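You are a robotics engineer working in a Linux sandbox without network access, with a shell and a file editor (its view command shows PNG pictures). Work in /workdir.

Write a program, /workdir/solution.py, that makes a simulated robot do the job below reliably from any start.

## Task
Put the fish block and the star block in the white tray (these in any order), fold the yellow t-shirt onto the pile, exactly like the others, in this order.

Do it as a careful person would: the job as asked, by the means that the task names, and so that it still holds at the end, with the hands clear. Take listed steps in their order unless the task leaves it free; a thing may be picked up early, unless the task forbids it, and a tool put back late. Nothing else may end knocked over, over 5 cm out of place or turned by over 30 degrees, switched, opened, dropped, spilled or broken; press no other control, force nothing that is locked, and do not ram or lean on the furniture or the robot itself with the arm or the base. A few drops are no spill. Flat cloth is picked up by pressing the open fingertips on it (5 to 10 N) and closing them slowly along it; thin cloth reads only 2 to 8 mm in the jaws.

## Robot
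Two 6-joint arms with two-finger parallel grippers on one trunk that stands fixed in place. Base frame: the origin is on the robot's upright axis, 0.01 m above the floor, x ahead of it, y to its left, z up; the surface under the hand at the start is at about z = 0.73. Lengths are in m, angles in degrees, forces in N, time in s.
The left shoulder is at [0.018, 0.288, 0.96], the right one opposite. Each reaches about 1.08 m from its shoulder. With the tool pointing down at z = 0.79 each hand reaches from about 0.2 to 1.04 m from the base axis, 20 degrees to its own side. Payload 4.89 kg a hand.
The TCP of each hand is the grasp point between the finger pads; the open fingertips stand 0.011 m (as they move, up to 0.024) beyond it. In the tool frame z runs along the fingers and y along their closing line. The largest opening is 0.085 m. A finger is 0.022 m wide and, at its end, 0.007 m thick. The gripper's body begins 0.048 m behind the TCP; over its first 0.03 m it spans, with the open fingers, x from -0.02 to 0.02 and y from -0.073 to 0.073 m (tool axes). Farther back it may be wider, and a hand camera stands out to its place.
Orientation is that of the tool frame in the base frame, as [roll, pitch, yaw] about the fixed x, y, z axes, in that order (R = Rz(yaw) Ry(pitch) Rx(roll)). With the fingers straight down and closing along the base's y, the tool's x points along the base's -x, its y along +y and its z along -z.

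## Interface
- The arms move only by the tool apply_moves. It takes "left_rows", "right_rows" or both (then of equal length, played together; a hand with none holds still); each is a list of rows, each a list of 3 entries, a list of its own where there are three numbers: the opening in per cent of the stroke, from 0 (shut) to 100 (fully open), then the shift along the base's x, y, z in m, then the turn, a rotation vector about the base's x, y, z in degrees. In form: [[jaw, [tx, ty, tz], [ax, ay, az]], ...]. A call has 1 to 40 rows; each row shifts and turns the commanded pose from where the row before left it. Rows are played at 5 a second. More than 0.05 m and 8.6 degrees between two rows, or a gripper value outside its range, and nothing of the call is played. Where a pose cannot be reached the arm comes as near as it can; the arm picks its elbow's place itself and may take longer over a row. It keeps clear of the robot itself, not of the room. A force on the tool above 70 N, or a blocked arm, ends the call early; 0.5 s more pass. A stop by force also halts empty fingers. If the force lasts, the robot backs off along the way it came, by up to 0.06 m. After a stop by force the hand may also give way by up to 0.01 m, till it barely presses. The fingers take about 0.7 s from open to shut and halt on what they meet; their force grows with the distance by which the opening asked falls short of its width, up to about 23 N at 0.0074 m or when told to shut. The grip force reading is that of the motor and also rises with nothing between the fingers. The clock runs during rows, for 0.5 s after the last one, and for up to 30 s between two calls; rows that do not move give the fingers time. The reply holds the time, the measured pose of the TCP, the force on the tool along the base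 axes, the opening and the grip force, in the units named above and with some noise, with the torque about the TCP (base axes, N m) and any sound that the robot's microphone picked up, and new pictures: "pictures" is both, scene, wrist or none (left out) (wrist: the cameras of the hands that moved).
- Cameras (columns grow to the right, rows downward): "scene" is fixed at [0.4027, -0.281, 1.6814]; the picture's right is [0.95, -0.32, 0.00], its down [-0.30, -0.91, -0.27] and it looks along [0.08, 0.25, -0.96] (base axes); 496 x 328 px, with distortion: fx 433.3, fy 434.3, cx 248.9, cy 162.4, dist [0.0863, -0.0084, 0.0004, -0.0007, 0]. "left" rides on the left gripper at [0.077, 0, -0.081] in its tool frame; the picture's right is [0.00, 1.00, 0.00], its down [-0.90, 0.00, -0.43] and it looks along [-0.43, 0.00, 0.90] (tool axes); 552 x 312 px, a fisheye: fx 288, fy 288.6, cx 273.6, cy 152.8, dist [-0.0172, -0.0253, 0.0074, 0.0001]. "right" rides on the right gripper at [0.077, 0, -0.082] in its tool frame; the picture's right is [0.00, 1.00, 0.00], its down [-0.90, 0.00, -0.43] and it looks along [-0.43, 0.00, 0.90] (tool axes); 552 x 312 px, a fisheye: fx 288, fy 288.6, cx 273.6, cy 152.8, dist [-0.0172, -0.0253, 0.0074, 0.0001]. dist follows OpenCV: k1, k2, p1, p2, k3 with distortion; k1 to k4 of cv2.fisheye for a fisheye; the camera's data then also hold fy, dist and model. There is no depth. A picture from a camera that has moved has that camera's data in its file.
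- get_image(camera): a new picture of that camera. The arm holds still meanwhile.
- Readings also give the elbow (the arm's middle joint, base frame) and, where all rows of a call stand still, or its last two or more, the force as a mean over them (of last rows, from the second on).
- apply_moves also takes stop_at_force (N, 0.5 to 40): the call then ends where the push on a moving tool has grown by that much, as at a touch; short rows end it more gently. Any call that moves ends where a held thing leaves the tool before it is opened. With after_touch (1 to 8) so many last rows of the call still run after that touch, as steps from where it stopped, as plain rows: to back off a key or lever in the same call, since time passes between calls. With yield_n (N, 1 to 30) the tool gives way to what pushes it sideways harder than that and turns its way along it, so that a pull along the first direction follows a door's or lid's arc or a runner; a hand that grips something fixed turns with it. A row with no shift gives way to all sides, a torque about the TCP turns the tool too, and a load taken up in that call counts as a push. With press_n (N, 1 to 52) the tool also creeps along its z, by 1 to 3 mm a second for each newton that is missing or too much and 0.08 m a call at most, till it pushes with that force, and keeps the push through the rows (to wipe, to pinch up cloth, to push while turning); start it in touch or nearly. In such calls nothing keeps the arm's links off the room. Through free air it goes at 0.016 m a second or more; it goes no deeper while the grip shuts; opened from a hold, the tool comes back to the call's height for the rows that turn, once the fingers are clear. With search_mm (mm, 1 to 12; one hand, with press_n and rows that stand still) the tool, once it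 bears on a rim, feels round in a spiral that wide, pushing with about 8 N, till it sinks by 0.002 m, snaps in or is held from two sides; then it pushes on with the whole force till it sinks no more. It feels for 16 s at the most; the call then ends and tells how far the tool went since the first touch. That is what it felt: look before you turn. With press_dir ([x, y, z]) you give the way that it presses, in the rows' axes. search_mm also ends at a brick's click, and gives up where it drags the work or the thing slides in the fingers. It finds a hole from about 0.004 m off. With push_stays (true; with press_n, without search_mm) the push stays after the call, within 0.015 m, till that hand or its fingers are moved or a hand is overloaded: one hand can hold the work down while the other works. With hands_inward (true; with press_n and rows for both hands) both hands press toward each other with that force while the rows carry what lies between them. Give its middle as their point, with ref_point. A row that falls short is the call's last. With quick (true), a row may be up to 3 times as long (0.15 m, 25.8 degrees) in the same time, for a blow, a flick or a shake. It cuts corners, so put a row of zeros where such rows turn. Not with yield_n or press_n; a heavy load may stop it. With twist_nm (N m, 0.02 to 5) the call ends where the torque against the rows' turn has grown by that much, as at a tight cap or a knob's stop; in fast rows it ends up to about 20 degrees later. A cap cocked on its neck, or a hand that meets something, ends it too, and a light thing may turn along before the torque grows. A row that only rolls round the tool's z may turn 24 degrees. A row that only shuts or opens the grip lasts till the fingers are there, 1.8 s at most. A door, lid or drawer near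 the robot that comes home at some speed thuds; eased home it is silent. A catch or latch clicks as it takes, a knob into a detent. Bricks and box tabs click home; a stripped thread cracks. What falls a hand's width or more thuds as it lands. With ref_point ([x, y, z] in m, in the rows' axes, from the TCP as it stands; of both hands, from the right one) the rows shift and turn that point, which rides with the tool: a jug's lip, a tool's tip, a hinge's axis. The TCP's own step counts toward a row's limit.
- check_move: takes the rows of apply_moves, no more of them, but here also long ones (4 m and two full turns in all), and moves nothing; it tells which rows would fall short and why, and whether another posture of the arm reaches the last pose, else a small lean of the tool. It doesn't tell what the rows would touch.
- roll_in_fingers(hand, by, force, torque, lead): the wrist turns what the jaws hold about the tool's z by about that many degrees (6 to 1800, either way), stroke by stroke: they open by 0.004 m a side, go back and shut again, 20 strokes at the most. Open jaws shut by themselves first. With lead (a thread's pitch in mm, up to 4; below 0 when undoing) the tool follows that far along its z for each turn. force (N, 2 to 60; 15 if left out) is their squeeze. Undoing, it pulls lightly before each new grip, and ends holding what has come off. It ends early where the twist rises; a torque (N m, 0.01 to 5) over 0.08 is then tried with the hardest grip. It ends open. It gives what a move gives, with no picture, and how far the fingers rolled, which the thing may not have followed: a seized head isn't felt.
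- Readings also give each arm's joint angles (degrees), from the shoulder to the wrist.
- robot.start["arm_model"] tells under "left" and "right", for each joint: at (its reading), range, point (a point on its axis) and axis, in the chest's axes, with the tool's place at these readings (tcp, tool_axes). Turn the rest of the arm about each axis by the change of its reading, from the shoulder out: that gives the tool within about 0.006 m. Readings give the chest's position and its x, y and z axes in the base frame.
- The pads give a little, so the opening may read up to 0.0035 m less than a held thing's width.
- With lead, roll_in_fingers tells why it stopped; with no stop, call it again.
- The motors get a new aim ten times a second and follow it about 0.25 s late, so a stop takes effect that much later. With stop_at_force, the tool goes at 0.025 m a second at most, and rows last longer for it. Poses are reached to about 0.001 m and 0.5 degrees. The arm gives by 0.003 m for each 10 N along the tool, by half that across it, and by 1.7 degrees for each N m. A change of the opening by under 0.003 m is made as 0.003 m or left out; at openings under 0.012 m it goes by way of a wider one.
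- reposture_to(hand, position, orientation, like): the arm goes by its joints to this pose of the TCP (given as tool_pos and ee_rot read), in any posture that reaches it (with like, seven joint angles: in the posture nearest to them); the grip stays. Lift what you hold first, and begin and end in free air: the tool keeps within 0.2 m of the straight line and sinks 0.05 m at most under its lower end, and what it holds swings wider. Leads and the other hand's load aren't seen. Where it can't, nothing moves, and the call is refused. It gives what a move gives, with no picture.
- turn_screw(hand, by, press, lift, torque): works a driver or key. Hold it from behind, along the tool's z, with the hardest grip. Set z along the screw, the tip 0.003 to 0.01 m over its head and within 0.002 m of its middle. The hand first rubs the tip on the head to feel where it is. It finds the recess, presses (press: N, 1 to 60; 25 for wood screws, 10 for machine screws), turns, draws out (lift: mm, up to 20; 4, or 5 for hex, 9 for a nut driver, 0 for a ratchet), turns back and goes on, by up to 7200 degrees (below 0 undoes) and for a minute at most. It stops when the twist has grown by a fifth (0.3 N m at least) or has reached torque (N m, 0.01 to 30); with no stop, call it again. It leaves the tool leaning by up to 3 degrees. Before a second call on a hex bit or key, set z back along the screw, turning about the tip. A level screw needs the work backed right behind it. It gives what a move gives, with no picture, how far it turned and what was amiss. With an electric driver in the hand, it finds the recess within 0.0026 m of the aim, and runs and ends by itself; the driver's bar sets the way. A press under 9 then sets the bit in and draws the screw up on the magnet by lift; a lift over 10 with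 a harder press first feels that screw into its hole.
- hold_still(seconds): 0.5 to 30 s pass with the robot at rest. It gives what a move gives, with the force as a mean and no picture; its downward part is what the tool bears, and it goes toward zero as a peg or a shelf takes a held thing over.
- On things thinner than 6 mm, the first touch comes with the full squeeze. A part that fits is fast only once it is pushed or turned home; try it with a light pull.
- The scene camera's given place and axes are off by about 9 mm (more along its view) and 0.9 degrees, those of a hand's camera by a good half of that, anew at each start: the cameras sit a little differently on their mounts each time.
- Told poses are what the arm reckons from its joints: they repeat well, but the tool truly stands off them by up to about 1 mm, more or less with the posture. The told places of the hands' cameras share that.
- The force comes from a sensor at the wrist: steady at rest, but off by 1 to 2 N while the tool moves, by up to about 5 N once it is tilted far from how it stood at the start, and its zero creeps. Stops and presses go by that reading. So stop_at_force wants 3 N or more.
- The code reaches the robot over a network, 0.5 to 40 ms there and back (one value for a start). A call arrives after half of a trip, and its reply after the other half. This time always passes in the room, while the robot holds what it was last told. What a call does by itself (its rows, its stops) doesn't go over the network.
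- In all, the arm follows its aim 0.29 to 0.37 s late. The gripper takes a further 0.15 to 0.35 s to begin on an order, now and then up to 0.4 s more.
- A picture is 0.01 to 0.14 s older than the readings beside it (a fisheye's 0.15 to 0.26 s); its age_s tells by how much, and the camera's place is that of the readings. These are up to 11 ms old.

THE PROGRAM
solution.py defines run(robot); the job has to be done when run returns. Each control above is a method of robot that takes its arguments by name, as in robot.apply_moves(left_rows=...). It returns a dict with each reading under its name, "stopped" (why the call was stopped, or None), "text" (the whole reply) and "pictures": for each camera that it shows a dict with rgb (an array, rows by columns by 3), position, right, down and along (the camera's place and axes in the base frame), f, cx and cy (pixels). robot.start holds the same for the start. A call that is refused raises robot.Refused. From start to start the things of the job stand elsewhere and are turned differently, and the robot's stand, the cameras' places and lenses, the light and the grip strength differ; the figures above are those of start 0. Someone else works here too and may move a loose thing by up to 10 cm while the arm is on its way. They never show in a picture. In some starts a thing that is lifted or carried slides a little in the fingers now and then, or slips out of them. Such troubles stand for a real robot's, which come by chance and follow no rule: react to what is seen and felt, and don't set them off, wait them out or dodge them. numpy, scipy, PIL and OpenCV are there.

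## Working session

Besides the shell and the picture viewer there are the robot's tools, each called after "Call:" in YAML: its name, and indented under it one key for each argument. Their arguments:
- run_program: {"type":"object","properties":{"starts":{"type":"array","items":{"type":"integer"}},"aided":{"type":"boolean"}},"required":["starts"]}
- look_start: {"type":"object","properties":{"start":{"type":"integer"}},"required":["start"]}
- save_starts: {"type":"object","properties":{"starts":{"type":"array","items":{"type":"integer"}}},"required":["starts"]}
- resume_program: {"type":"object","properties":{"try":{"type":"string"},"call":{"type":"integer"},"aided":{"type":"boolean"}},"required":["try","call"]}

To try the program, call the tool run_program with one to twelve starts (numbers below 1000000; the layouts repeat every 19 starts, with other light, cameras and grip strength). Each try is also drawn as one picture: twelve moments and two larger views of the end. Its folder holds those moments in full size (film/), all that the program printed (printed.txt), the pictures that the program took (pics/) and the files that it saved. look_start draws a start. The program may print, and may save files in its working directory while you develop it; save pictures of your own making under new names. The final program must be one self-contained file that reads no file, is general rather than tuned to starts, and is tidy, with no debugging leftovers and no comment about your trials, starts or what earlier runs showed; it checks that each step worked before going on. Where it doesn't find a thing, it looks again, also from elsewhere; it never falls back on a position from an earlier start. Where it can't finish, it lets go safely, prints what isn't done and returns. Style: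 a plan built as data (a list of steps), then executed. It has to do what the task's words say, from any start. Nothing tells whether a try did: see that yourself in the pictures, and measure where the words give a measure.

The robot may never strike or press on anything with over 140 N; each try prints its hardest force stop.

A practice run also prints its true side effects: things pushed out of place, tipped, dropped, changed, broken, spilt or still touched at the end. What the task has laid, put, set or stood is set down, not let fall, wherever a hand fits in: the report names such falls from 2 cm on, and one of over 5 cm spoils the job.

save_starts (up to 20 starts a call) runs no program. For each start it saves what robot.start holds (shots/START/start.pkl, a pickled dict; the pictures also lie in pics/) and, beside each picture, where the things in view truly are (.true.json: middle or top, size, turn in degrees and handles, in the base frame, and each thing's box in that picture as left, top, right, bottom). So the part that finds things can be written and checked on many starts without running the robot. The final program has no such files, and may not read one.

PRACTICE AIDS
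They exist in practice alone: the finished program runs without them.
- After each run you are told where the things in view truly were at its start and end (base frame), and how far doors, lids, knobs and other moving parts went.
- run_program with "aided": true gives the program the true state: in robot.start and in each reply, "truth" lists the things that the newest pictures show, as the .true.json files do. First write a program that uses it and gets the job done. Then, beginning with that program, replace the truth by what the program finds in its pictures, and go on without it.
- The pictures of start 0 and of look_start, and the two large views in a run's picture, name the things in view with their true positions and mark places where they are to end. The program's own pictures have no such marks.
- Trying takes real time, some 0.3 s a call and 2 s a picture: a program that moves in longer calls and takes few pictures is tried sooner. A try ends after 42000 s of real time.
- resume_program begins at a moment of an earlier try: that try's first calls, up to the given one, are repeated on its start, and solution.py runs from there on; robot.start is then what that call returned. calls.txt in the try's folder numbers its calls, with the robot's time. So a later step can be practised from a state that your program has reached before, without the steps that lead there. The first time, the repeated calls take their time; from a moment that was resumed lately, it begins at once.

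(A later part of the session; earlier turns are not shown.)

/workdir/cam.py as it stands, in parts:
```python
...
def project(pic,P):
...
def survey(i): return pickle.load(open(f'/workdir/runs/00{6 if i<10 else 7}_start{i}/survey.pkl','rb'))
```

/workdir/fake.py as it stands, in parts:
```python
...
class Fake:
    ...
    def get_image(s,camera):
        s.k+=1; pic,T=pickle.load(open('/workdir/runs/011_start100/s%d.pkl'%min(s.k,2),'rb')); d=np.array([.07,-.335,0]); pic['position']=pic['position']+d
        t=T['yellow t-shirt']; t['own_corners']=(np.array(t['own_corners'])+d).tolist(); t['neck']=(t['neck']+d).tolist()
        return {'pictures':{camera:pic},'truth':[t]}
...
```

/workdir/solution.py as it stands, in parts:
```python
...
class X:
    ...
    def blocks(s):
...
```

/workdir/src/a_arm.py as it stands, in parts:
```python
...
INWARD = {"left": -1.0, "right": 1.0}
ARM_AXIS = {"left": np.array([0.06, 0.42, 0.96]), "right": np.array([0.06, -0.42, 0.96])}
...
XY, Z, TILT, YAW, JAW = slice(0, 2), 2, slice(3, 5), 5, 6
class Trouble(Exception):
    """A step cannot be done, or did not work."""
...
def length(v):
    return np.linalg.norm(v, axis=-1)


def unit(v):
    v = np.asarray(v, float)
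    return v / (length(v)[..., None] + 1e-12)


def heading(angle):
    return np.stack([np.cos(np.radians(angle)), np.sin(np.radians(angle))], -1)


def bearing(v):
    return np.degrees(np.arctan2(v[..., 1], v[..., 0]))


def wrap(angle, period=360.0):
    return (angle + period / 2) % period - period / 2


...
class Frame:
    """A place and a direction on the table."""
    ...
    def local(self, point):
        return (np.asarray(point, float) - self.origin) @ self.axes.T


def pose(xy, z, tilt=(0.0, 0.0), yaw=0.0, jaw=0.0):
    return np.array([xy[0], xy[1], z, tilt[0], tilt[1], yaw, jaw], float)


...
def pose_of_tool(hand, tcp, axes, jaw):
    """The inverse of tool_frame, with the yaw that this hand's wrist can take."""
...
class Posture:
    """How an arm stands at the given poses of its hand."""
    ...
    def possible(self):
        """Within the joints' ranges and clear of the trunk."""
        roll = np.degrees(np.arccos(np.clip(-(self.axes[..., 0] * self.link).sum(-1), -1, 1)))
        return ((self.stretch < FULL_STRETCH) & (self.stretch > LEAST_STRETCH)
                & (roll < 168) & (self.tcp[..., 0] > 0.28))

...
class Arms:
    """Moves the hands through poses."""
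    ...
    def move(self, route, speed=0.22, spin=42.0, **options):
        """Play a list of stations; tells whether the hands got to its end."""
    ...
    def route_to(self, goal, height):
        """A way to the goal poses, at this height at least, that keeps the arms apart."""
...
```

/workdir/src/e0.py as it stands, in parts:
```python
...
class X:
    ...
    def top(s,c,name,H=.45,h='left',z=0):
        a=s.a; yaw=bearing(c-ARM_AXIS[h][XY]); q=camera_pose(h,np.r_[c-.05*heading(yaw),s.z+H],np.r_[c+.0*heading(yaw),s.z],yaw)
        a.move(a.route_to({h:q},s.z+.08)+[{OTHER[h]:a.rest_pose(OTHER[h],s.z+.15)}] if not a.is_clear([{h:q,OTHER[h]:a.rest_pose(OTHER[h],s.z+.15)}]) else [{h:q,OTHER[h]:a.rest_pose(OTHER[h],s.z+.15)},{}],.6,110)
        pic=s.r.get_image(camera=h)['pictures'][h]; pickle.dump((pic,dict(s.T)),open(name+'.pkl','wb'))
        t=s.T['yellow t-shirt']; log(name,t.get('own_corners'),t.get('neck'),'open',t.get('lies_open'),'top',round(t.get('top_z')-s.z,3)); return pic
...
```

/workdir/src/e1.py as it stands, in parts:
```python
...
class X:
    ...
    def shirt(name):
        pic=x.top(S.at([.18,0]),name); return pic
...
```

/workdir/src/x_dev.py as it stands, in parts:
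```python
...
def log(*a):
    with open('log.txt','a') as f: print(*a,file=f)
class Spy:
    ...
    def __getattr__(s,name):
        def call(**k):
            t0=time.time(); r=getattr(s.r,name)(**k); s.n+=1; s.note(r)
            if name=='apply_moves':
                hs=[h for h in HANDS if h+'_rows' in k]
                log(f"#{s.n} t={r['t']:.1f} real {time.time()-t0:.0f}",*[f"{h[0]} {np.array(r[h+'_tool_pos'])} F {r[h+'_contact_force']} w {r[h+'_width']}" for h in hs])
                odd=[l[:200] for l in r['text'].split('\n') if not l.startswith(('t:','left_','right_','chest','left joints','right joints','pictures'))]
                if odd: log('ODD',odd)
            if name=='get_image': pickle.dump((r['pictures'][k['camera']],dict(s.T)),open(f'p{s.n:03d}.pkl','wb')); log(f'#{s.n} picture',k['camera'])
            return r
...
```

View /workdir/view/z.png

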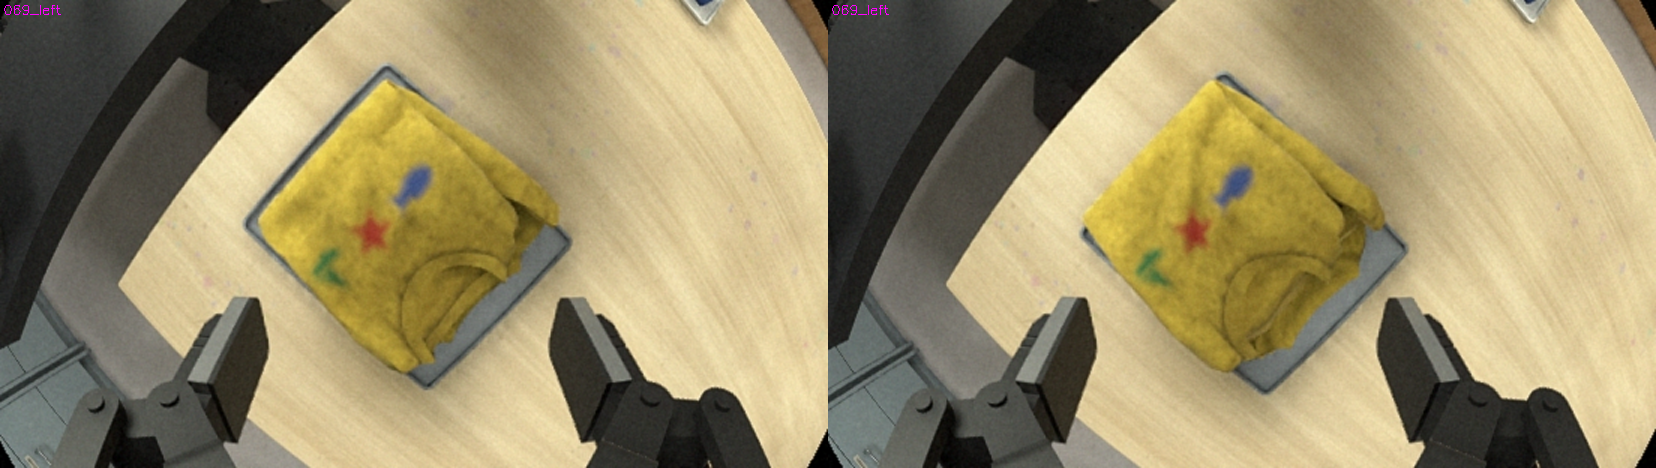

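```bash
cd /workdir
python3 - <<'E'
from cam import *
np.set_printoptions(precision=2,suppress=True,linewidth=220)
def tint(pic,P,r=.008):
    g=np.mgrid[-1:1:5j,-1:1:5j].reshape(2,-1).T*r
    u,v,ok=project(pic,np.array(P)+np.c_[g,0*g[:,0]])
    if ok.sum()<20: return np.full(3,np.nan)
    c=np.median(pic['rgb'][v[ok].round().astype(int),u[ok].round().astype(int)],0)+4.
    return np.array([np.log(c[0]/c[1]),np.log(c[2]/c[1]),c[1]/255])
for i in range(19):
    s,t=survey(i); z=t['fish block']['foot_top_z'][0]; c=np.array(t['white tray']['top']); a=np.radians(t['white tray']['yaw']); u=-np.array([np.cos(a),np.sin(a),0])
    pic=s['tray']; w=tint(pic,c-.12*u)
    if np.isnan(w[0]): w=tint(pic,c+.12*u)
    def blk(n):
        b=t[n]; a=np.radians(b['yaw']+45); return tint(pic,np.array(b['centre'])+[.021*np.cos(a),.021*np.sin(a),.014],.002)[:2]
    h=np.array(t['yellow t-shirt']['centre'])
    print(i,'wood',w,'tray',(tint(pic,c)-w)[:2],'| hr wood',tint(s['hr'],c-.13*u),'tray',tint(s['hr'],c),'yel',tint(s['hr'],h,.03),tint(s['heap'],h,.03),blk('fish block'),blk('star block'),blk('boat block'))
E
python3 - <<'E'
import os;os.chdir('/workdir')
from cam import *
for i in range(19):
    s,t=survey(i); oc=np.array(t['yellow t-shirt']['own_corners'])[:,:2]
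    print(i,'L->A %.2f L->B %.2f | R->A %.2f R->B %.2f'%tuple(np.linalg.norm(oc[k]-[.06,y]) for y in(.42,-.42) for k in(3,2)),end='\n' if i%2 else '      ')
E
```

```text
0 wood [ 0.09 -0.21  0.82] tray [-0.1   0.16] | hr wood [ 0.08 -0.22  0.87] tray [ 0.   -0.03  1.  ] yel [ 0.13 -0.85  0.82] [ 0.14 -0.88  0.52] [-0.32  0.51] [ 0.27 -0.19] [-0.01 -0.07]
1 wood [ 0.12 -0.29  0.52] tray [-0.1   0.18] | hr wood [ 0.13 -0.28  0.65] tray [ 0.03 -0.09  0.83] yel [ 0.15 -0.89  0.56] [ 0.15 -0.93  0.6 ] [-0.31  0.47] [ 0.88 -0.09] [-0.68 -0.45]
2 wood [ 0.05 -0.22  0.78] tray [-0.08  0.15] | hr wood [ 0.06 -0.25  0.83] tray [-0.03  0.01  0.98] yel [ 0.1  -0.83  0.75] [ 0.14 -0.92  0.47] [-0.35  0.49] [ 0.86 -0.02] [-0.54 -0.31]
3 wood [ 0.09 -0.22  0.62] tray [-0.09  0.16] | hr wood [ 0.08 -0.2   0.83] tray [-0.02 -0.03  0.99] yel [ 0.12 -0.86  0.78] [ 0.12 -0.86  0.7 ] [-0.35  0.52] [0.9 0. ] [-0.74 -0.38]
4 wood [ 0.14 -0.29  0.43] tray [-0.14  0.23] | hr wood [ 0.09 -0.22  0.79] tray [-0.   -0.04  0.93] yel [ 0.13 -0.76  0.6 ] [ 0.13 -0.85  0.69] [-0.31  0.48] [ 0.88 -0.01] [-0.62 -0.35]
5 wood [ 0.08 -0.19  0.79] tray [-0.09  0.15] | hr wood [ 0.07 -0.2   0.88] tray [-0.   -0.02  1.  ] yel [ 0.12 -0.84  0.78] [ 0.13 -0.84  0.67] [-0.34  0.53] [ 0.86 -0.01] [-0.62 -0.32]
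6 wood [ 0.1  -0.22  0.65] tray [-0.1   0.13] | hr wood [ 0.08 -0.21  0.84] tray [ 0.01 -0.04  0.94] yel [ 0.14 -0.9   0.58] [ 0.13 -0.85  0.82] [-0.36  0.5 ] [ 0.87 -0.04] [-0.69 -0.41]
7 wood [ 0.17 -0.26  0.75] tray [-0.08  0.16] | hr wood [ 0.16 -0.25  0.82] tray [ 0.08 -0.06  0.93] yel [ 0.2  -0.89  0.76] [ 0.27 -0.98  0.41] [-0.27  0.49] [ 1.   -0.06] [-0.47 -0.38]
8 wood [ 0.08 -0.2   0.6 ] tray [-0.08  0.14] | hr wood [ 0.06 -0.17  0.89] tray [-0.02  0.    1.02] yel [ 0.1  -0.82  0.85] [ 0.11 -0.81  0.85] [-0.35  0.52] [0.9 0. ] [-0.74 -0.37]
9 wood [ 0.05 -0.17  0.59] tray [-0.12  0.19] | hr wood [ 0.02 -0.13  0.88] tray [-0.02  0.    1.02] yel [ 0.04 -0.74  0.78] [ 0.06 -0.73  0.8 ] [-0.38  0.55] [0.8  0.06] [-0.71 -0.27]
10 wood [ 0.13 -0.23  0.47] tray [-0.12  0.23] | hr wood [ 0.08 -0.15  0.85] tray [-0.01 -0.02  0.98] yel [ 0.11 -0.76  0.81] [ 0.14 -0.81  0.56] [-0.33  0.56] [0.83 0.05] [-0.07 -0.05]
11 wood [ 0.08 -0.18  0.84] tray [-0.09  0.14] | hr wood [ 0.07 -0.18  0.91] tray [0.   0.   1.02] yel [ 0.1  -0.79  0.88] [ 0.14 -0.89  0.54] [-0.35  0.52] [0.87 0.  ] [-0.55 -0.29]
12 wood [ 0.11 -0.3   0.64] tray [-0.1   0.16] | hr wood [ 0.04 -0.25  0.98] tray [-0.01 -0.02  1.02] yel [ 0.1  -0.89  0.91] [ 0.08 -0.89  0.93] [-0.27  0.4 ] [ 0.92 -0.29] [-0.43 -0.41]
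13 wood [ 0.08 -0.19  0.83] tray [-0.08  0.16] | hr wood [ 0.08 -0.21  0.82] tray [ 0.01 -0.01  0.98] yel [ 0.11 -0.8   0.8 ] [ 0.16 -0.9   0.42] [-0.36  0.55] [0.89 0.01] [-0.58 -0.29]
14 wood [ 0.11 -0.23  0.83] tray [-0.06  0.15] | hr wood [ 0.09 -0.21  0.87] tray [ 0.01 -0.04  0.95] yel [ 0.19 -0.91  0.74] [ 0.22 -0.9   0.49] [-0.31  0.52] [ 0.94 -0.03] [-0.48 -0.37]
15 wood [ 0.08 -0.22  0.75] tray [-0.11  0.2 ] | hr wood [ 0.08 -0.22  0.68] tray [-0.03 -0.01  0.94] yel [ 0.11 -0.83  0.66] [ 0.15 -0.91  0.4 ] [-0.27  0.39] [ 0.89 -0.02] [-0.76 -0.33]
16 wood [ 0.05 -0.2   0.93] tray [-0.06  0.15] | hr wood [ 0.01 -0.16  1.  ] tray [0.   0.   1.01] yel [ 0.07 -0.79  0.91] [ 0.13 -0.92  0.61] [-0.33  0.53] [ 0.85 -0.01] [-0.6  -0.29]
17 wood [ 0.1  -0.24  0.68] tray [-0.1   0.18] | hr wood [ 0.07 -0.23  0.9 ] tray [-0.11 -0.12  0.88] yel [ 0.13 -0.79  0.75] [ 0.11 -0.84  0.86] [-0.35  0.53] [ 0.86 -0.05] [-0.68 -0.4 ]
18 wood [ 0.1  -0.23  0.79] tray [-0.09  0.17] | hr wood [ 0.09 -0.22  0.9 ] tray [0.   0.   1.02] yel [ 0.13 -0.81  0.81] [ 0.16 -0.87  0.51] [-0.36  0.51] [ 0.88 -0.03] [-0.54 -0.32]
0 L->A 0.89 L->B 0.75 | R->A 0.49 R->B 0.33      1 L->A 0.95 L->B 1.00 | R->A 0.88 R->B 0.75
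2 L->A 0.72 L->B 0.61 | R->A 0.67 R->B 0.50      3 L->A 1.39 L->B 1.38 | R->A 0.76 R->B 0.65
4 L->A 0.97 L->B 1.07 | R->A 0.92 R->B 0.84      5 L->A 0.75 L->B 0.74 | R->A 0.58 R->B 0.38
6 L->A 1.10 L->B 1.12 | R->A 0.57 R->B 0.45      7 L->A 0.90 L->B 0.76 | R->A 0.51 R->B 0.35
8 L->A 0.95 L->B 1.05 | R->A 0.76 R->B 0.67      9 L->A 0.98 L->B 1.05 | R->A 0.92 R->B 0.81
10 L->A 1.06 L->B 1.15 | R->A 0.85 R->B 0.78      11 L->A 0.95 L->B 0.78 | R->A 0.53 R->B 0.39
12 L->A 0.92 L->B 1.02 | R->A 0.73 R->B 0.65      13 L->A 0.75 L->B 0.62 | R->A 0.51 R->B 0.38
14 L->A 0.87 L->B 0.72 | R->A 0.54 R->B 0.39      15 L->A 0.64 L->B 0.47 | R->A 0.64 R->B 0.55
16 L->A 0.85 L->B 0.71 | R->A 0.50 R->B 0.35      17 L->A 0.97 L->B 1.02 | R->A 0.92 R->B 0.79
18 L->A 0.85 L->B 0.72 | R->A 0.50 R->B 0.34      
```

```bash
cd /workdir
cat > src/b_see.py <<'E'


# ---------------------------------------------------------------- pictures

class View:
    """A hand camera's picture; mount is the camera's shift and turn off its told place."""

    def __init__(self, picture, mount):
        self.picture = picture
        self.set_mount(mount)
        rgb = cv2.GaussianBlur(picture["rgb"].astype(np.float32), (0, 0), 0.7) + 4
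        self.brightness = rgb[..., 1]
        self.red, self.blue = np.log(rgb[..., 0] / rgb[..., 1]), np.log(rgb[..., 2] / rgb[..., 1])
        self.warmth = self.red - self.blue
        rows, columns = np.indices(self.red.shape)
        aside, below = abs(columns - picture["cx"]) / picture["f"], (rows - picture["cy"]) / picture["f"]
        self.fingers = (below > np.maximum(0.07, 0.9 * (aside - 0.42))) & (aside > 0.24)

    def set_mount(self, mount):
        axes = np.column_stack([self.picture[key] for key in ("right", "down", "along")])
        self.place = self.picture["position"] + axes @ mount[:3]
        self.axes = axes @ Rotation.from_rotvec(mount[3:], degrees=True).as_matrix()

    def project(self, points):
        ray = (points - self.place) @ self.axes
        angle = np.minimum(np.arctan2(length(ray[..., XY]), ray[..., Z]), 1.3)
        radius = angle * np.polyval(np.r_[self.picture["dist"][3::-1], 1.0], angle ** 2)
        return (unit(ray[..., XY]) * radius[..., None] * [self.picture["f"], self.picture["fy"]]
                + [self.picture["cx"], self.picture["cy"]])

    def colour(self, name):
        """For each pixel, from 0 to 1, how surely it has this colour."""
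        red, blue = self.red, self.blue
        margins = {"yellow": (-0.52 - blue, red + 0.12, 0.45 - red),
                   "red": (red - 0.5, blue + 0.5),
                   "blue": (blue - 0.22, -0.15 - red),
                   "green": (-0.28 - red, 0.0 - blue)}[name]
        return np.clip(0.5 + 5 * np.min(margins, 0), 0, 1) * (self.brightness > 18)

    def plain_warmth(self):
        """The warmth of what has no strong colour: wood is warm, trays and floor are not."""
        strong = sum(self.colour(name) for name in ("yellow", "red", "blue", "green")) > 0.02
        return np.where(ndimage.binary_dilation(strong, iterations=2), np.nan, self.warmth)

    def wood(self):
        warm = (self.warmth > 0.12) & (self.warmth < 0.6)
        if not warm.any():
            return warm
        bright = np.percentile(self.brightness[warm], 70)
        usual = np.median(self.warmth[warm & (self.brightness >= bright)])
        return (abs(self.warmth - usual - 0.04) < 0.15) & (self.brightness > 0.62 * bright)

    def sample(self, field, points, z):
        """The field's values where these points are seen; not a number where they are hidden."""
        pixels = self.project(np.dstack([points, np.full(points.shape[:2], z)])).astype(np.float32)
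        return cv2.remap(np.where(self.fingers, np.nan, field).astype(np.float32), pixels, None,
                         cv2.INTER_LINEAR, borderMode=cv2.BORDER_CONSTANT, borderValue=np.nan)


class Patch:
    """A square grid of places round a frame's origin."""

    def __init__(self, frame, half, step):
        ticks = step * np.arange(-round(half / step), round(half / step) + 1)
        self.step = step
        self.local = np.stack(np.meshgrid(ticks, ticks, indexing="ij"), -1)
        self.points = frame.at(self.local)

    def seen(self, views, field, z):
        """The mean over the views of field(view) at height z."""
        values = np.array([view.sample(field(view), self.points, z) for view in views])
        count = np.isfinite(values).sum(0)
        return np.where(count > 0, np.nansum(values, 0) / np.maximum(count, 1), np.nan)

    def coloured(self, views, name, z):
        return self.seen(views, lambda view: view.colour(name), z) > 0.5

    def blobs(self, mask, least_area):
        """The mask's pieces of at least this area, holes filled, the largest first."""
        labels, _ = ndimage.label(ndimage.binary_opening(ndimage.binary_fill_holes(mask), np.ones((3, 3))))
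        areas = np.bincount(labels.ravel())[1:] * self.step ** 2
        return [labels == k + 1 for k in np.argsort(-areas) if areas[k] >= least_area]


def enclosing_box(points):
    """The frame and the size of the smallest rectangle round the points."""
    centre, size, angle = cv2.minAreaRect((1000 * points).astype(np.float32))
    return Frame(np.array(centre) / 1000, angle), np.array(size) / 1000


class Table:
    """The table's top: its height and its outline."""

    def __init__(self, views, z):
        self.z = z
        self.patch = Patch(Frame(np.array([0.6, 0.0]), 0.0), 1.1, 0.005)
        wood = np.any([self.patch.seen([view], View.wood, z) > 0.5 for view in views], 0)
        wood = ndimage.binary_opening(wood & (self.patch.points[..., 0] > 0.15), iterations=4)
        tops = self.patch.blobs(wood, 0.15)
        if not tops:
            raise Trouble("the table is not to be seen")
        corners = cv2.convexHull(self.patch.points[tops[0]].astype(np.float32))[:, 0].astype(float)
        self.normals = heading(bearing(np.roll(corners, -1, 0) - corners) + 90)
        self.offsets = (corners * self.normals).sum(-1)

    def margin(self, points):
        """How far inside the outline the points lie."""
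        return (points @ self.normals.T - self.offsets).min(-1)


# ---------------------------------------------------------------- blocks and trays

BLOCK_SIDE, BLOCK_HEIGHT = 0.046, 0.028
BLOCK_COLOURS = {"fish": "blue", "star": "red", "boat": "green"}
WHITE_TRAY, STOCK_TRAY, RIM_HEIGHT = np.array([0.168, 0.148]), np.array([0.25, 0.21]), 0.011
PILE, PILE_HEIGHT = np.array([0.199, 0.18]), 0.044


def find_block(views, table, name, near=None):
    """The block's frame, or None; near narrows the search to a finer one round a place."""
    patch = table.patch if near is None else Patch(Frame(near, 0.0), 0.24, 0.001)
    best = (np.inf, None)
    for view in views:
        for blob in patch.blobs(patch.coloured([view], BLOCK_COLOURS[name], table.z + BLOCK_HEIGHT), 0.001):
            frame, size = enclosing_box(patch.points[blob])
            slant = length(frame.origin - view.place[XY])
            if size.min() > 0.025 and size.max() < 0.06 + 0.1 * slant and table.margin(frame.origin) > -0.02:
                around = frame.origin + 0.04 * heading(np.arange(0.0, 360.0, 15.0))[None]
                on_cloth = np.mean(view.sample(view.colour("yellow"), around, table.z + BLOCK_HEIGHT) > 0.5)
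                if on_cloth < 0.5 and slant < best[0]:
                    best = (slant, frame)
    return best[1]


def find_emblem(view, name, guess):
    """The pixel at the middle of the white picture on a block near a guessed point, or None."""
    sureness = view.colour(BLOCK_COLOURS[name])
    labels, count = ndimage.label(sureness > 0.5)
    expected, side = view.project(guess), view.picture["f"] * BLOCK_SIDE / length(guess - view.place)
    for k in np.flatnonzero(np.bincount(labels.ravel())[1:] > 0.35 * side ** 2) + 1:
        face = ndimage.binary_fill_holes(ndimage.binary_closing(labels == k))
        emblem = ndimage.binary_erosion(face) & (labels != k)
        if emblem.sum() > 0.1 * side ** 2 and not view.fingers[emblem].any():
            pixel = np.array(ndimage.center_of_mass(emblem))[::-1]
            if length(pixel - expected) < side:
                return pixel
    return None


def calibrate(views, blocks, z):
    """The cameras' mounts and the table's height for which all views of the blocks agree.

    views: by hand; blocks: rough places by name. Also gives the worst miss in pixels.
    """
    names = list(blocks)
    sightings = [(side, view, k, find_emblem(view, name, np.r_[blocks[name], z + BLOCK_HEIGHT]))
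                 for side, hand in enumerate(HANDS) for view in views[hand] for k, name in enumerate(names)]
    sightings = [each for each in sightings if each[-1] is not None]
    guess = np.r_[np.zeros(12), z, np.ravel([blocks[name] for name in names])]
    doubt = np.r_[np.tile([0.004] * 3 + [0.4] * 3, 2), np.full(len(guess) - 12, 0.05)]

    def misses(x):
        for side, view, k, pixel in sightings:
            view.set_mount(x[6 * side:6 * side + 6])
            yield view.project(np.r_[x[13 + 2 * k:15 + 2 * k], x[12] + BLOCK_HEIGHT]) - pixel

    x = optimize.least_squares(lambda x: np.r_[np.ravel(list(misses(x))) / 0.25, (x - guess) / doubt],
                               guess, x_scale=doubt, loss="soft_l1", f_scale=2.0).x
    enough = all(sum(each[0] == side for each in sightings) >= 5 for side in (0, 1))
    worst = length(np.array(list(misses(x)))).max() if enough else np.inf
    return dict(zip(HANDS, x[:12].reshape(2, 6))), x[12], worst


def best_rectangle(field, guess, size, spread, band):
    """The rectangle's frame with the greatest fall of field(patch) from inside its edges to outside."""
    def search(frame, turns, spread, step):
        patch = Patch(frame, length(size) / 2 + band + spread, step)
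        values = field(patch).astype(np.float32)
        middle = len(values) // 2
        layers = np.dstack([np.nan_to_num(values), np.isfinite(values)]).astype(np.float32)
        best = (-np.inf, frame)
        for turn in turns:
            turned = cv2.warpAffine(layers, cv2.getRotationMatrix2D((middle, middle), -turn, 1), values.shape)
            small, exact, large = [
                cv2.boxFilter(turned, -1, tuple(2 * round((side / 2 + grow) / step - 0.5) + 1 for side in size[::-1]),
                              normalize=False) for grow in (-band, 0.0, band)]
            inner, outer = exact - small, large - exact
            score = inner[..., 0] - outer[..., 0]
            score[length(patch.local) > spread] = -np.inf
            at = np.unravel_index(score.argmax(), score.shape)
            if score[at] > best[0]:
                turned_frame = Frame(frame.origin, frame.angle + turn)
                best = (score[at], Frame(turned_frame.at(patch.local[at]), turned_frame.angle))
        return best[0] * step ** 2 / (4 * size.sum() * band), best[1]

    rough = search(Frame(guess, 0.0), np.arange(-90.0, 90.0, 3.0), spread, 0.003)[1]
    return search(rough, np.arange(-3.5, 3.6, 0.5), 0.008, 0.001)


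def find_tray(views, table, guess, size, spread):
    """The frame of a grey or white tray on the wood, its long side first; or None."""
    def greyness(patch):
        warmth = np.maximum(*[patch.seen(views, View.plain_warmth, table.z + up) for up in (0.0, RIM_HEIGHT)])
        warmth[table.margin(patch.points) < 0] = np.nan
        if np.isnan(warmth).all():
            return warmth
        return np.clip((np.nanpercentile(warmth, 70) - 0.14 - warmth) / 0.08, -1, 1)

    score, frame = best_rectangle(greyness, guess, size, spread, 0.009)
    return frame if score > 0.35 else None


def find_yellow_things(views, table):
    """Rough places of the pile, which shows its print, and of the loose shirt."""
    patch, z = table.patch, table.z + PILE_HEIGHT
    blobs = patch.blobs(np.any([patch.coloured([view], "yellow", z) for view in views], 0), 0.015)
    blobs = [blob for blob in blobs if table.margin(patch.points[blob].mean(0)) > 0][:2]
    if len(blobs) < 2:
        return None
    redness = np.nan_to_num([patch.seen([view], lambda view: view.red, z) for view in views]).max(0)
    blobs.sort(key=lambda blob: -np.sort(redness[ndimage.binary_erosion(blob, iterations=4)])[-8:].mean())
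    return [patch.points[blob].mean(0) for blob in blobs]


def find_pile(views, table, guess):
    """The frame of the pile's top shirt, directed to its collar; or None."""
    z = table.z + PILE_HEIGHT

    def yellowness(patch):
        top, flank = [patch.seen(views, lambda view: view.colour("yellow"), z - down) for down in (0.0, 0.012)]
        return 2 * np.minimum(top, flank) - 1

    score, frame = best_rectangle(yellowness, guess, PILE, 0.06, 0.012)
    to_collar = print_direction(views, frame.origin, z)
    if score < 0.4 or to_collar is None:
        return None
    return Frame(frame.origin, to_collar + wrap(frame.angle - to_collar, 90.0))


def print_direction(views, middle, z):
    """The direction of a folded shirt's collar: its print runs from a blue fish to a green boat."""
    patch = Patch(Frame(middle, 0.0), 0.16, 0.002)
    shirts = patch.blobs(patch.coloured(views, "yellow", z), 0.015)
    if not shirts:
        return None
    inside = ndimage.binary_erosion(ndimage.binary_closing(shirts[0], iterations=8), iterations=3)
    red, blue = patch.seen(views, lambda view: view.red, z), patch.seen(views, lambda view: view.blue, z)
    fish, boat = inside & (blue > 0.05) & (red < -0.05), inside & (red < -0.15) & (blue < -0.25)
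    if min(fish.sum(), boat.sum()) < 8:
        return None
    return bearing(np.median(patch.points[boat], 0) - np.median(patch.points[fish], 0)) + 90
E
cat > src/e3.py <<'E'
CAMERA=np.array([0.077,0.0,-0.081]); CAMERA_SLANT=25.5
def view_pose(arms,hand,target,height,aims=(-10.0,),twist=None):
    """cost, poses"""
    out=target[XY]-ARM_AXIS[hand][XY]; best=(np.inf,None)
    for back in (0,.03,-.05,.06,-.1,.1,.15,.2,.26,.33,.4,.5):
        eye=target+np.r_[-back*unit(out),height]
        for yaw in bearing(out)+(np.arange(-150.,151,30) if twist is None else np.array([twist])):
            sight=unit(target-eye); x=-np.r_[heading(yaw),0]; x=unit(x-sight*(x@sight)); qs=[]
            for aim in aims:
                R=np.column_stack([x,np.cross(sight,x),sight])@Rotation.from_euler('y',CAMERA_SLANT+aim,degrees=True).as_matrix()
                qs.append(pose_of_tool(hand,eye-R@CAMERA,R,100))
            P=Posture(hand,np.array(qs)); c=100*abs(back)+abs(yaw-arms.now[hand][YAW])/100+abs(yaw-bearing(out))/200
            if P.possible().all() and P.stretch.max()<.805 and c<best[0]: best=(c,qs)
        if best[1] is not None: break
    return best
def run(robot):
    r=Spy(robot); a=Arms(r); T=r.T; z=.74; M={h:np.zeros(6) for h in HANDS}; D={}
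    def snap(h): return r.get_image(camera=h)['pictures'][h]
    def look(xy,H,aims=(-10.,),hand=None,twist=None):
        o={h:view_pose(a,h,np.r_[xy,z],H,aims,twist) for h in([hand] if hand else HANDS)}; h=min(o,key=lambda h:o[h][0]); P=[]; log('look',h,o[h][0])
        for q in o[h][1]:
            a.move(a.route_to({h:q},z+.15)+[{h:q},{}],.6,110); P.append(snap(h))
        return h,P
    S=[]
    for x,tilt in((.5,-22),(.66,10)):
        a.move([{h:pose((x,-.33*INWARD[h]),z+.55,(tilt,0),0,100) for h in HANDS},{'rows':2}],.5,90); S+=[(h,snap(h)) for h in HANDS]
    D['survey']=S; V=[View(p,M[h]) for h,p in S]; table=Table(V,z); Y=find_yellow_things(V,table)
    B={n:find_block(V,table,n) for n in BLOCK_COLOURS}; log(B,Y)
    c=(np.array(T['fish block']['centre'])+T['star block']['centre']+T['white tray']['top'])[:2]/3
    D['cal']={h:sum([look(c,H,(aim,),h,tw)[1] for H,aim,tw in((.4,-6,0),(.22,-10,75*INWARD[h]),(.33,-16,140*INWARD[h]),(.25,-10,-70*INWARD[h]))],[]) for h in HANDS}
    D['tray']=look(np.array(T['white tray']['top'][:2]),.3,(2,-24))
    D['heap']=look(np.array(T['yellow t-shirt']['centre'][:2]),.42,(0,-22))
    D['pile']=look(Y[0],.34,(2,-24))
    D['truth']=T; D['pt']=[t for t in r.get_image(camera=D['pile'][0])['truth'] if t['name'][:4] in('fold','stoc')]
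    pickle.dump(D,open('D.pkl','wb'))
E
cat src/a_arm.py src/b_see.py src/x_dev.py src/e3.py > solution.py
cat > t1.py <<'E'
from solution import *
import cam
for i in range(19):
    s,t=cam.survey(i); z=.74; t0=time.time()
    V=[View(s[k],np.zeros(6)) for k in('hl','hr')]; table=Table(V,z); Y=find_yellow_things(V,table)
    B={n:find_block(V,table,n) for n in BLOCK_COLOURS}
    table.z=t['fish block']['foot_top_z'][0]; W=find_tray([View(s['tray'],np.zeros(6))],table,B['boat'].origin if B['boat'] else np.array(t['white tray']['top'][:2]),WHITE_TRAY,.09)
    print(i,[None if B[n] is None else round(1000*length(B[n].origin-t[n+' block']['centre'][:2])) for n in B],Y and (Y[0],round(1000*length(Y[1]-t['yellow t-shirt']['centre'][:2]))),W and ((W.origin-t['white tray']['top'][:2]),round(wrap(W.angle-t['white tray']['yaw'],180),1)),round(time.time()-t0,1))
E
python3 t1.py
```

```text
0 [507, None, None] (array([ 0.997, -0.481]), 21) (array([ 0.008, -0.006]), np.float64(0.0)) 0.5
1 [None, 4, 5] (array([1.048, 0.465]), 16) (array([-0.   ,  0.004]), np.float64(0.0)) 0.5
2 [None, 8, 8] None (array([0.001, 0.003]), np.float64(0.0)) 0.4
3 [16, 6, 3] (array([ 1.184, -0.611]), 16) (array([-0.004,  0.001]), np.float64(0.5)) 0.5
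4 [None, 13, 20] (array([1.012, 0.46 ]), 38) (array([-0.004,  0.001]), np.float64(0.0)) 0.4
5 [None, 23, 22] None (array([-0.001, -0.002]), np.float64(0.0)) 0.4
6 [None, 6, 40] (array([ 0.528, -0.517]), 630) (array([-0.   ,  0.002]), np.float64(1.0)) 0.5
7 [495, 13, None] (array([ 0.48 , -0.261]), 600) (array([0., 0.]), np.float64(-1.0)) 0.4
8 [None, 8, 15] (array([0.967, 0.33 ]), 23) (array([-0.008,  0.   ]), np.float64(0.0)) 0.4
9 [45, 2, 8] (array([1.067, 0.435]), 40) (array([-0.005, -0.007]), np.float64(1.0)) 0.4
10 [23, 17, 21] (array([1.074, 0.325]), 34) (array([-0.004, -0.   ]), np.float64(-0.5)) 0.5
11 [492, None, 20] (array([ 0.527, -0.284]), 573) (array([0.001, 0.004]), np.float64(0.0)) 0.4
12 [None, 14, 10] (array([1.052, 0.331]), 10) (array([-0.002,  0.008]), np.float64(0.0)) 0.4
13 [None, 5, 5] (array([ 0.968, -0.411]), 14) (array([0.002, 0.001]), np.float64(0.0)) 0.4
14 [None, 21, None] (array([ 0.984, -0.476]), 22) (array([0.   , 0.004]), np.float64(0.0)) 0.5
15 [42, 2, 6] (array([0.46 , 0.042]), 689) (array([-0.003, -0.008]), np.float64(-1.0)) 0.5
16 [560, 7, 13] (array([ 0.996, -0.514]), 2) (array([-0.006, -0.003]), np.float64(0.0)) 0.5
17 [None, 6, 7] (array([1.076, 0.404]), 30) (array([-0.006, -0.   ]), np.float64(-0.5)) 0.5
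18 [538, 10, 12] (array([ 0.948, -0.517]), 7) (array([-0.009, -0.002]), np.float64(-1.0)) 0.5
```

```bash
cd /workdir && python3 - <<'E'
s=open('src/e3.py').read()
s=s.replace("    D['pile']=look(Y[0],","    D['truth']=T; pickle.dump(D,open('D.pkl','wb')); Y.sort(key=lambda p:-length(p-T['yellow t-shirt']['centre'][:2]))\n    D['pile']=look(Y[0],")
open('src/e3.py','w').write(s)
s=open('src/x_dev.py').read()
s=s.replace("pickle.dump((r['pictures'][k['camera']],dict(s.T)),open(f'p{s.n:03d}.pkl','wb')); ","")
open('src/x_dev.py','w').write(s)
E
cat src/a_arm.py src/b_see.py src/x_dev.py src/e3.py > solution.py; df -h /workdir | tail -1
```

```text
/dev/vda        252G  2.2G   80G   3% /
```

Call:
run_program:
  starts: [19,20]
  aided: true

```text
start 19: the program ran to its end; ended at 34 s after 35 calls; force stops 0; side effects: none; picture: runs/019_start19/film.png
truly, at the start (base frame, m): fish block middle [0.74, -0.066, 0.75], turned 130.0 degrees; white tray top [0.607, -0.126, 0.74], turned 135.0 degrees; star block middle [0.65, 0.019, 0.75], turned 164.0 degrees; yellow t-shirt middle [0.457, -0.282, 0.77], its own corners (two of the hem, then the upper outer ends) [[0.508, -0.193, 0.74], [0.437, -0.253, 0.738], [0.357, -0.274, 0.74], [0.546, -0.331, 0.737]], the middle of its top edge [0.413, -0.375, 0.747], 23% lying open; boat block middle [0.551, -0.119, 0.754], turned 135.0 degrees; print block tray middle [0.607, -0.126, 0.742], turned 135.0 degrees
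truly, at the end (base frame, m): fish block middle [0.74, -0.066, 0.75], turned 130.0 degrees; white tray top [0.607, -0.126, 0.74], turned 135.0 degrees; star block middle [0.65, 0.019, 0.75], turned 164.0 degrees; yellow t-shirt middle [0.457, -0.282, 0.77], its own corners (two of the hem, then the upper outer ends) [[0.508, -0.193, 0.74], [0.437, -0.253, 0.738], [0.357, -0.274, 0.74], [0.546, -0.331, 0.737]], the middle of its top edge [0.413, -0.375, 0.747], 23% lying open; print block tray middle [0.607, -0.126, 0.742], turned 135.0 degrees; boat block middle [0.551, -0.119, 0.754], turned 135.0 degrees; folded yellow t-shirt middle [1.027, -0.51, 0.771], turned 109.0 degrees; folded yellow t-shirt middle [1.031, -0.503, 0.75], turned 108.0 degrees; stock tray middle [1.026, -0.507, 0.742], turned 109.0 degrees

start 20: the program ran to its end; ended at 35 s after 35 calls; force stops 0; side effects: none; picture: runs/019_start20/film.png
truly, at the start (base frame, m): fish block middle [0.659, 0.144, 0.758], turned -140.0 degrees; white tray top [0.731, 0.049, 0.748], turned -144.0 degrees; star block middle [0.573, 0.113, 0.758], turned -146.0 degrees; yellow t-shirt middle [0.815, -0.163, 0.778], its own corners (two of the hem, then the upper outer ends) [[0.732, -0.103, 0.747], [0.784, -0.18, 0.745], [0.798, -0.261, 0.748], [0.872, -0.079, 0.745]], the middle of its top edge [0.904, -0.215, 0.755], 23% lying open; boat block middle [0.715, -0.006, 0.762], turned -144.0 degrees; print block tray middle [0.731, 0.049, 0.749], turned -144.0 degrees
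truly, at the end (base frame, m): fish block middle [0.659, 0.144, 0.758], turned -140.0 degrees; white tray top [0.731, 0.049, 0.748], turned -144.0 degrees; star block middle [0.573, 0.113, 0.758], turned -146.0 degrees; yellow t-shirt middle [0.815, -0.163, 0.778], its own corners (two of the hem, then the upper outer ends) [[0.732, -0.103, 0.747], [0.784, -0.18, 0.745], [0.798, -0.261, 0.748], [0.872, -0.079, 0.745]], the middle of its top edge [0.904, -0.215, 0.755], 23% lying open; folded yellow t-shirt middle [1.077, 0.488, 0.778], turned -113.0 degrees; folded yellow t-shirt middle [1.073, 0.487, 0.758], turned -114.0 degrees; stock tray middle [1.077, 0.485, 0.749], turned -114.0 degrees; boat block middle [0.715, -0.006, 0.762], turned -144.0 degrees; print block tray middle [0.731, 0.049, 0.749], turned -144.0 degrees
```

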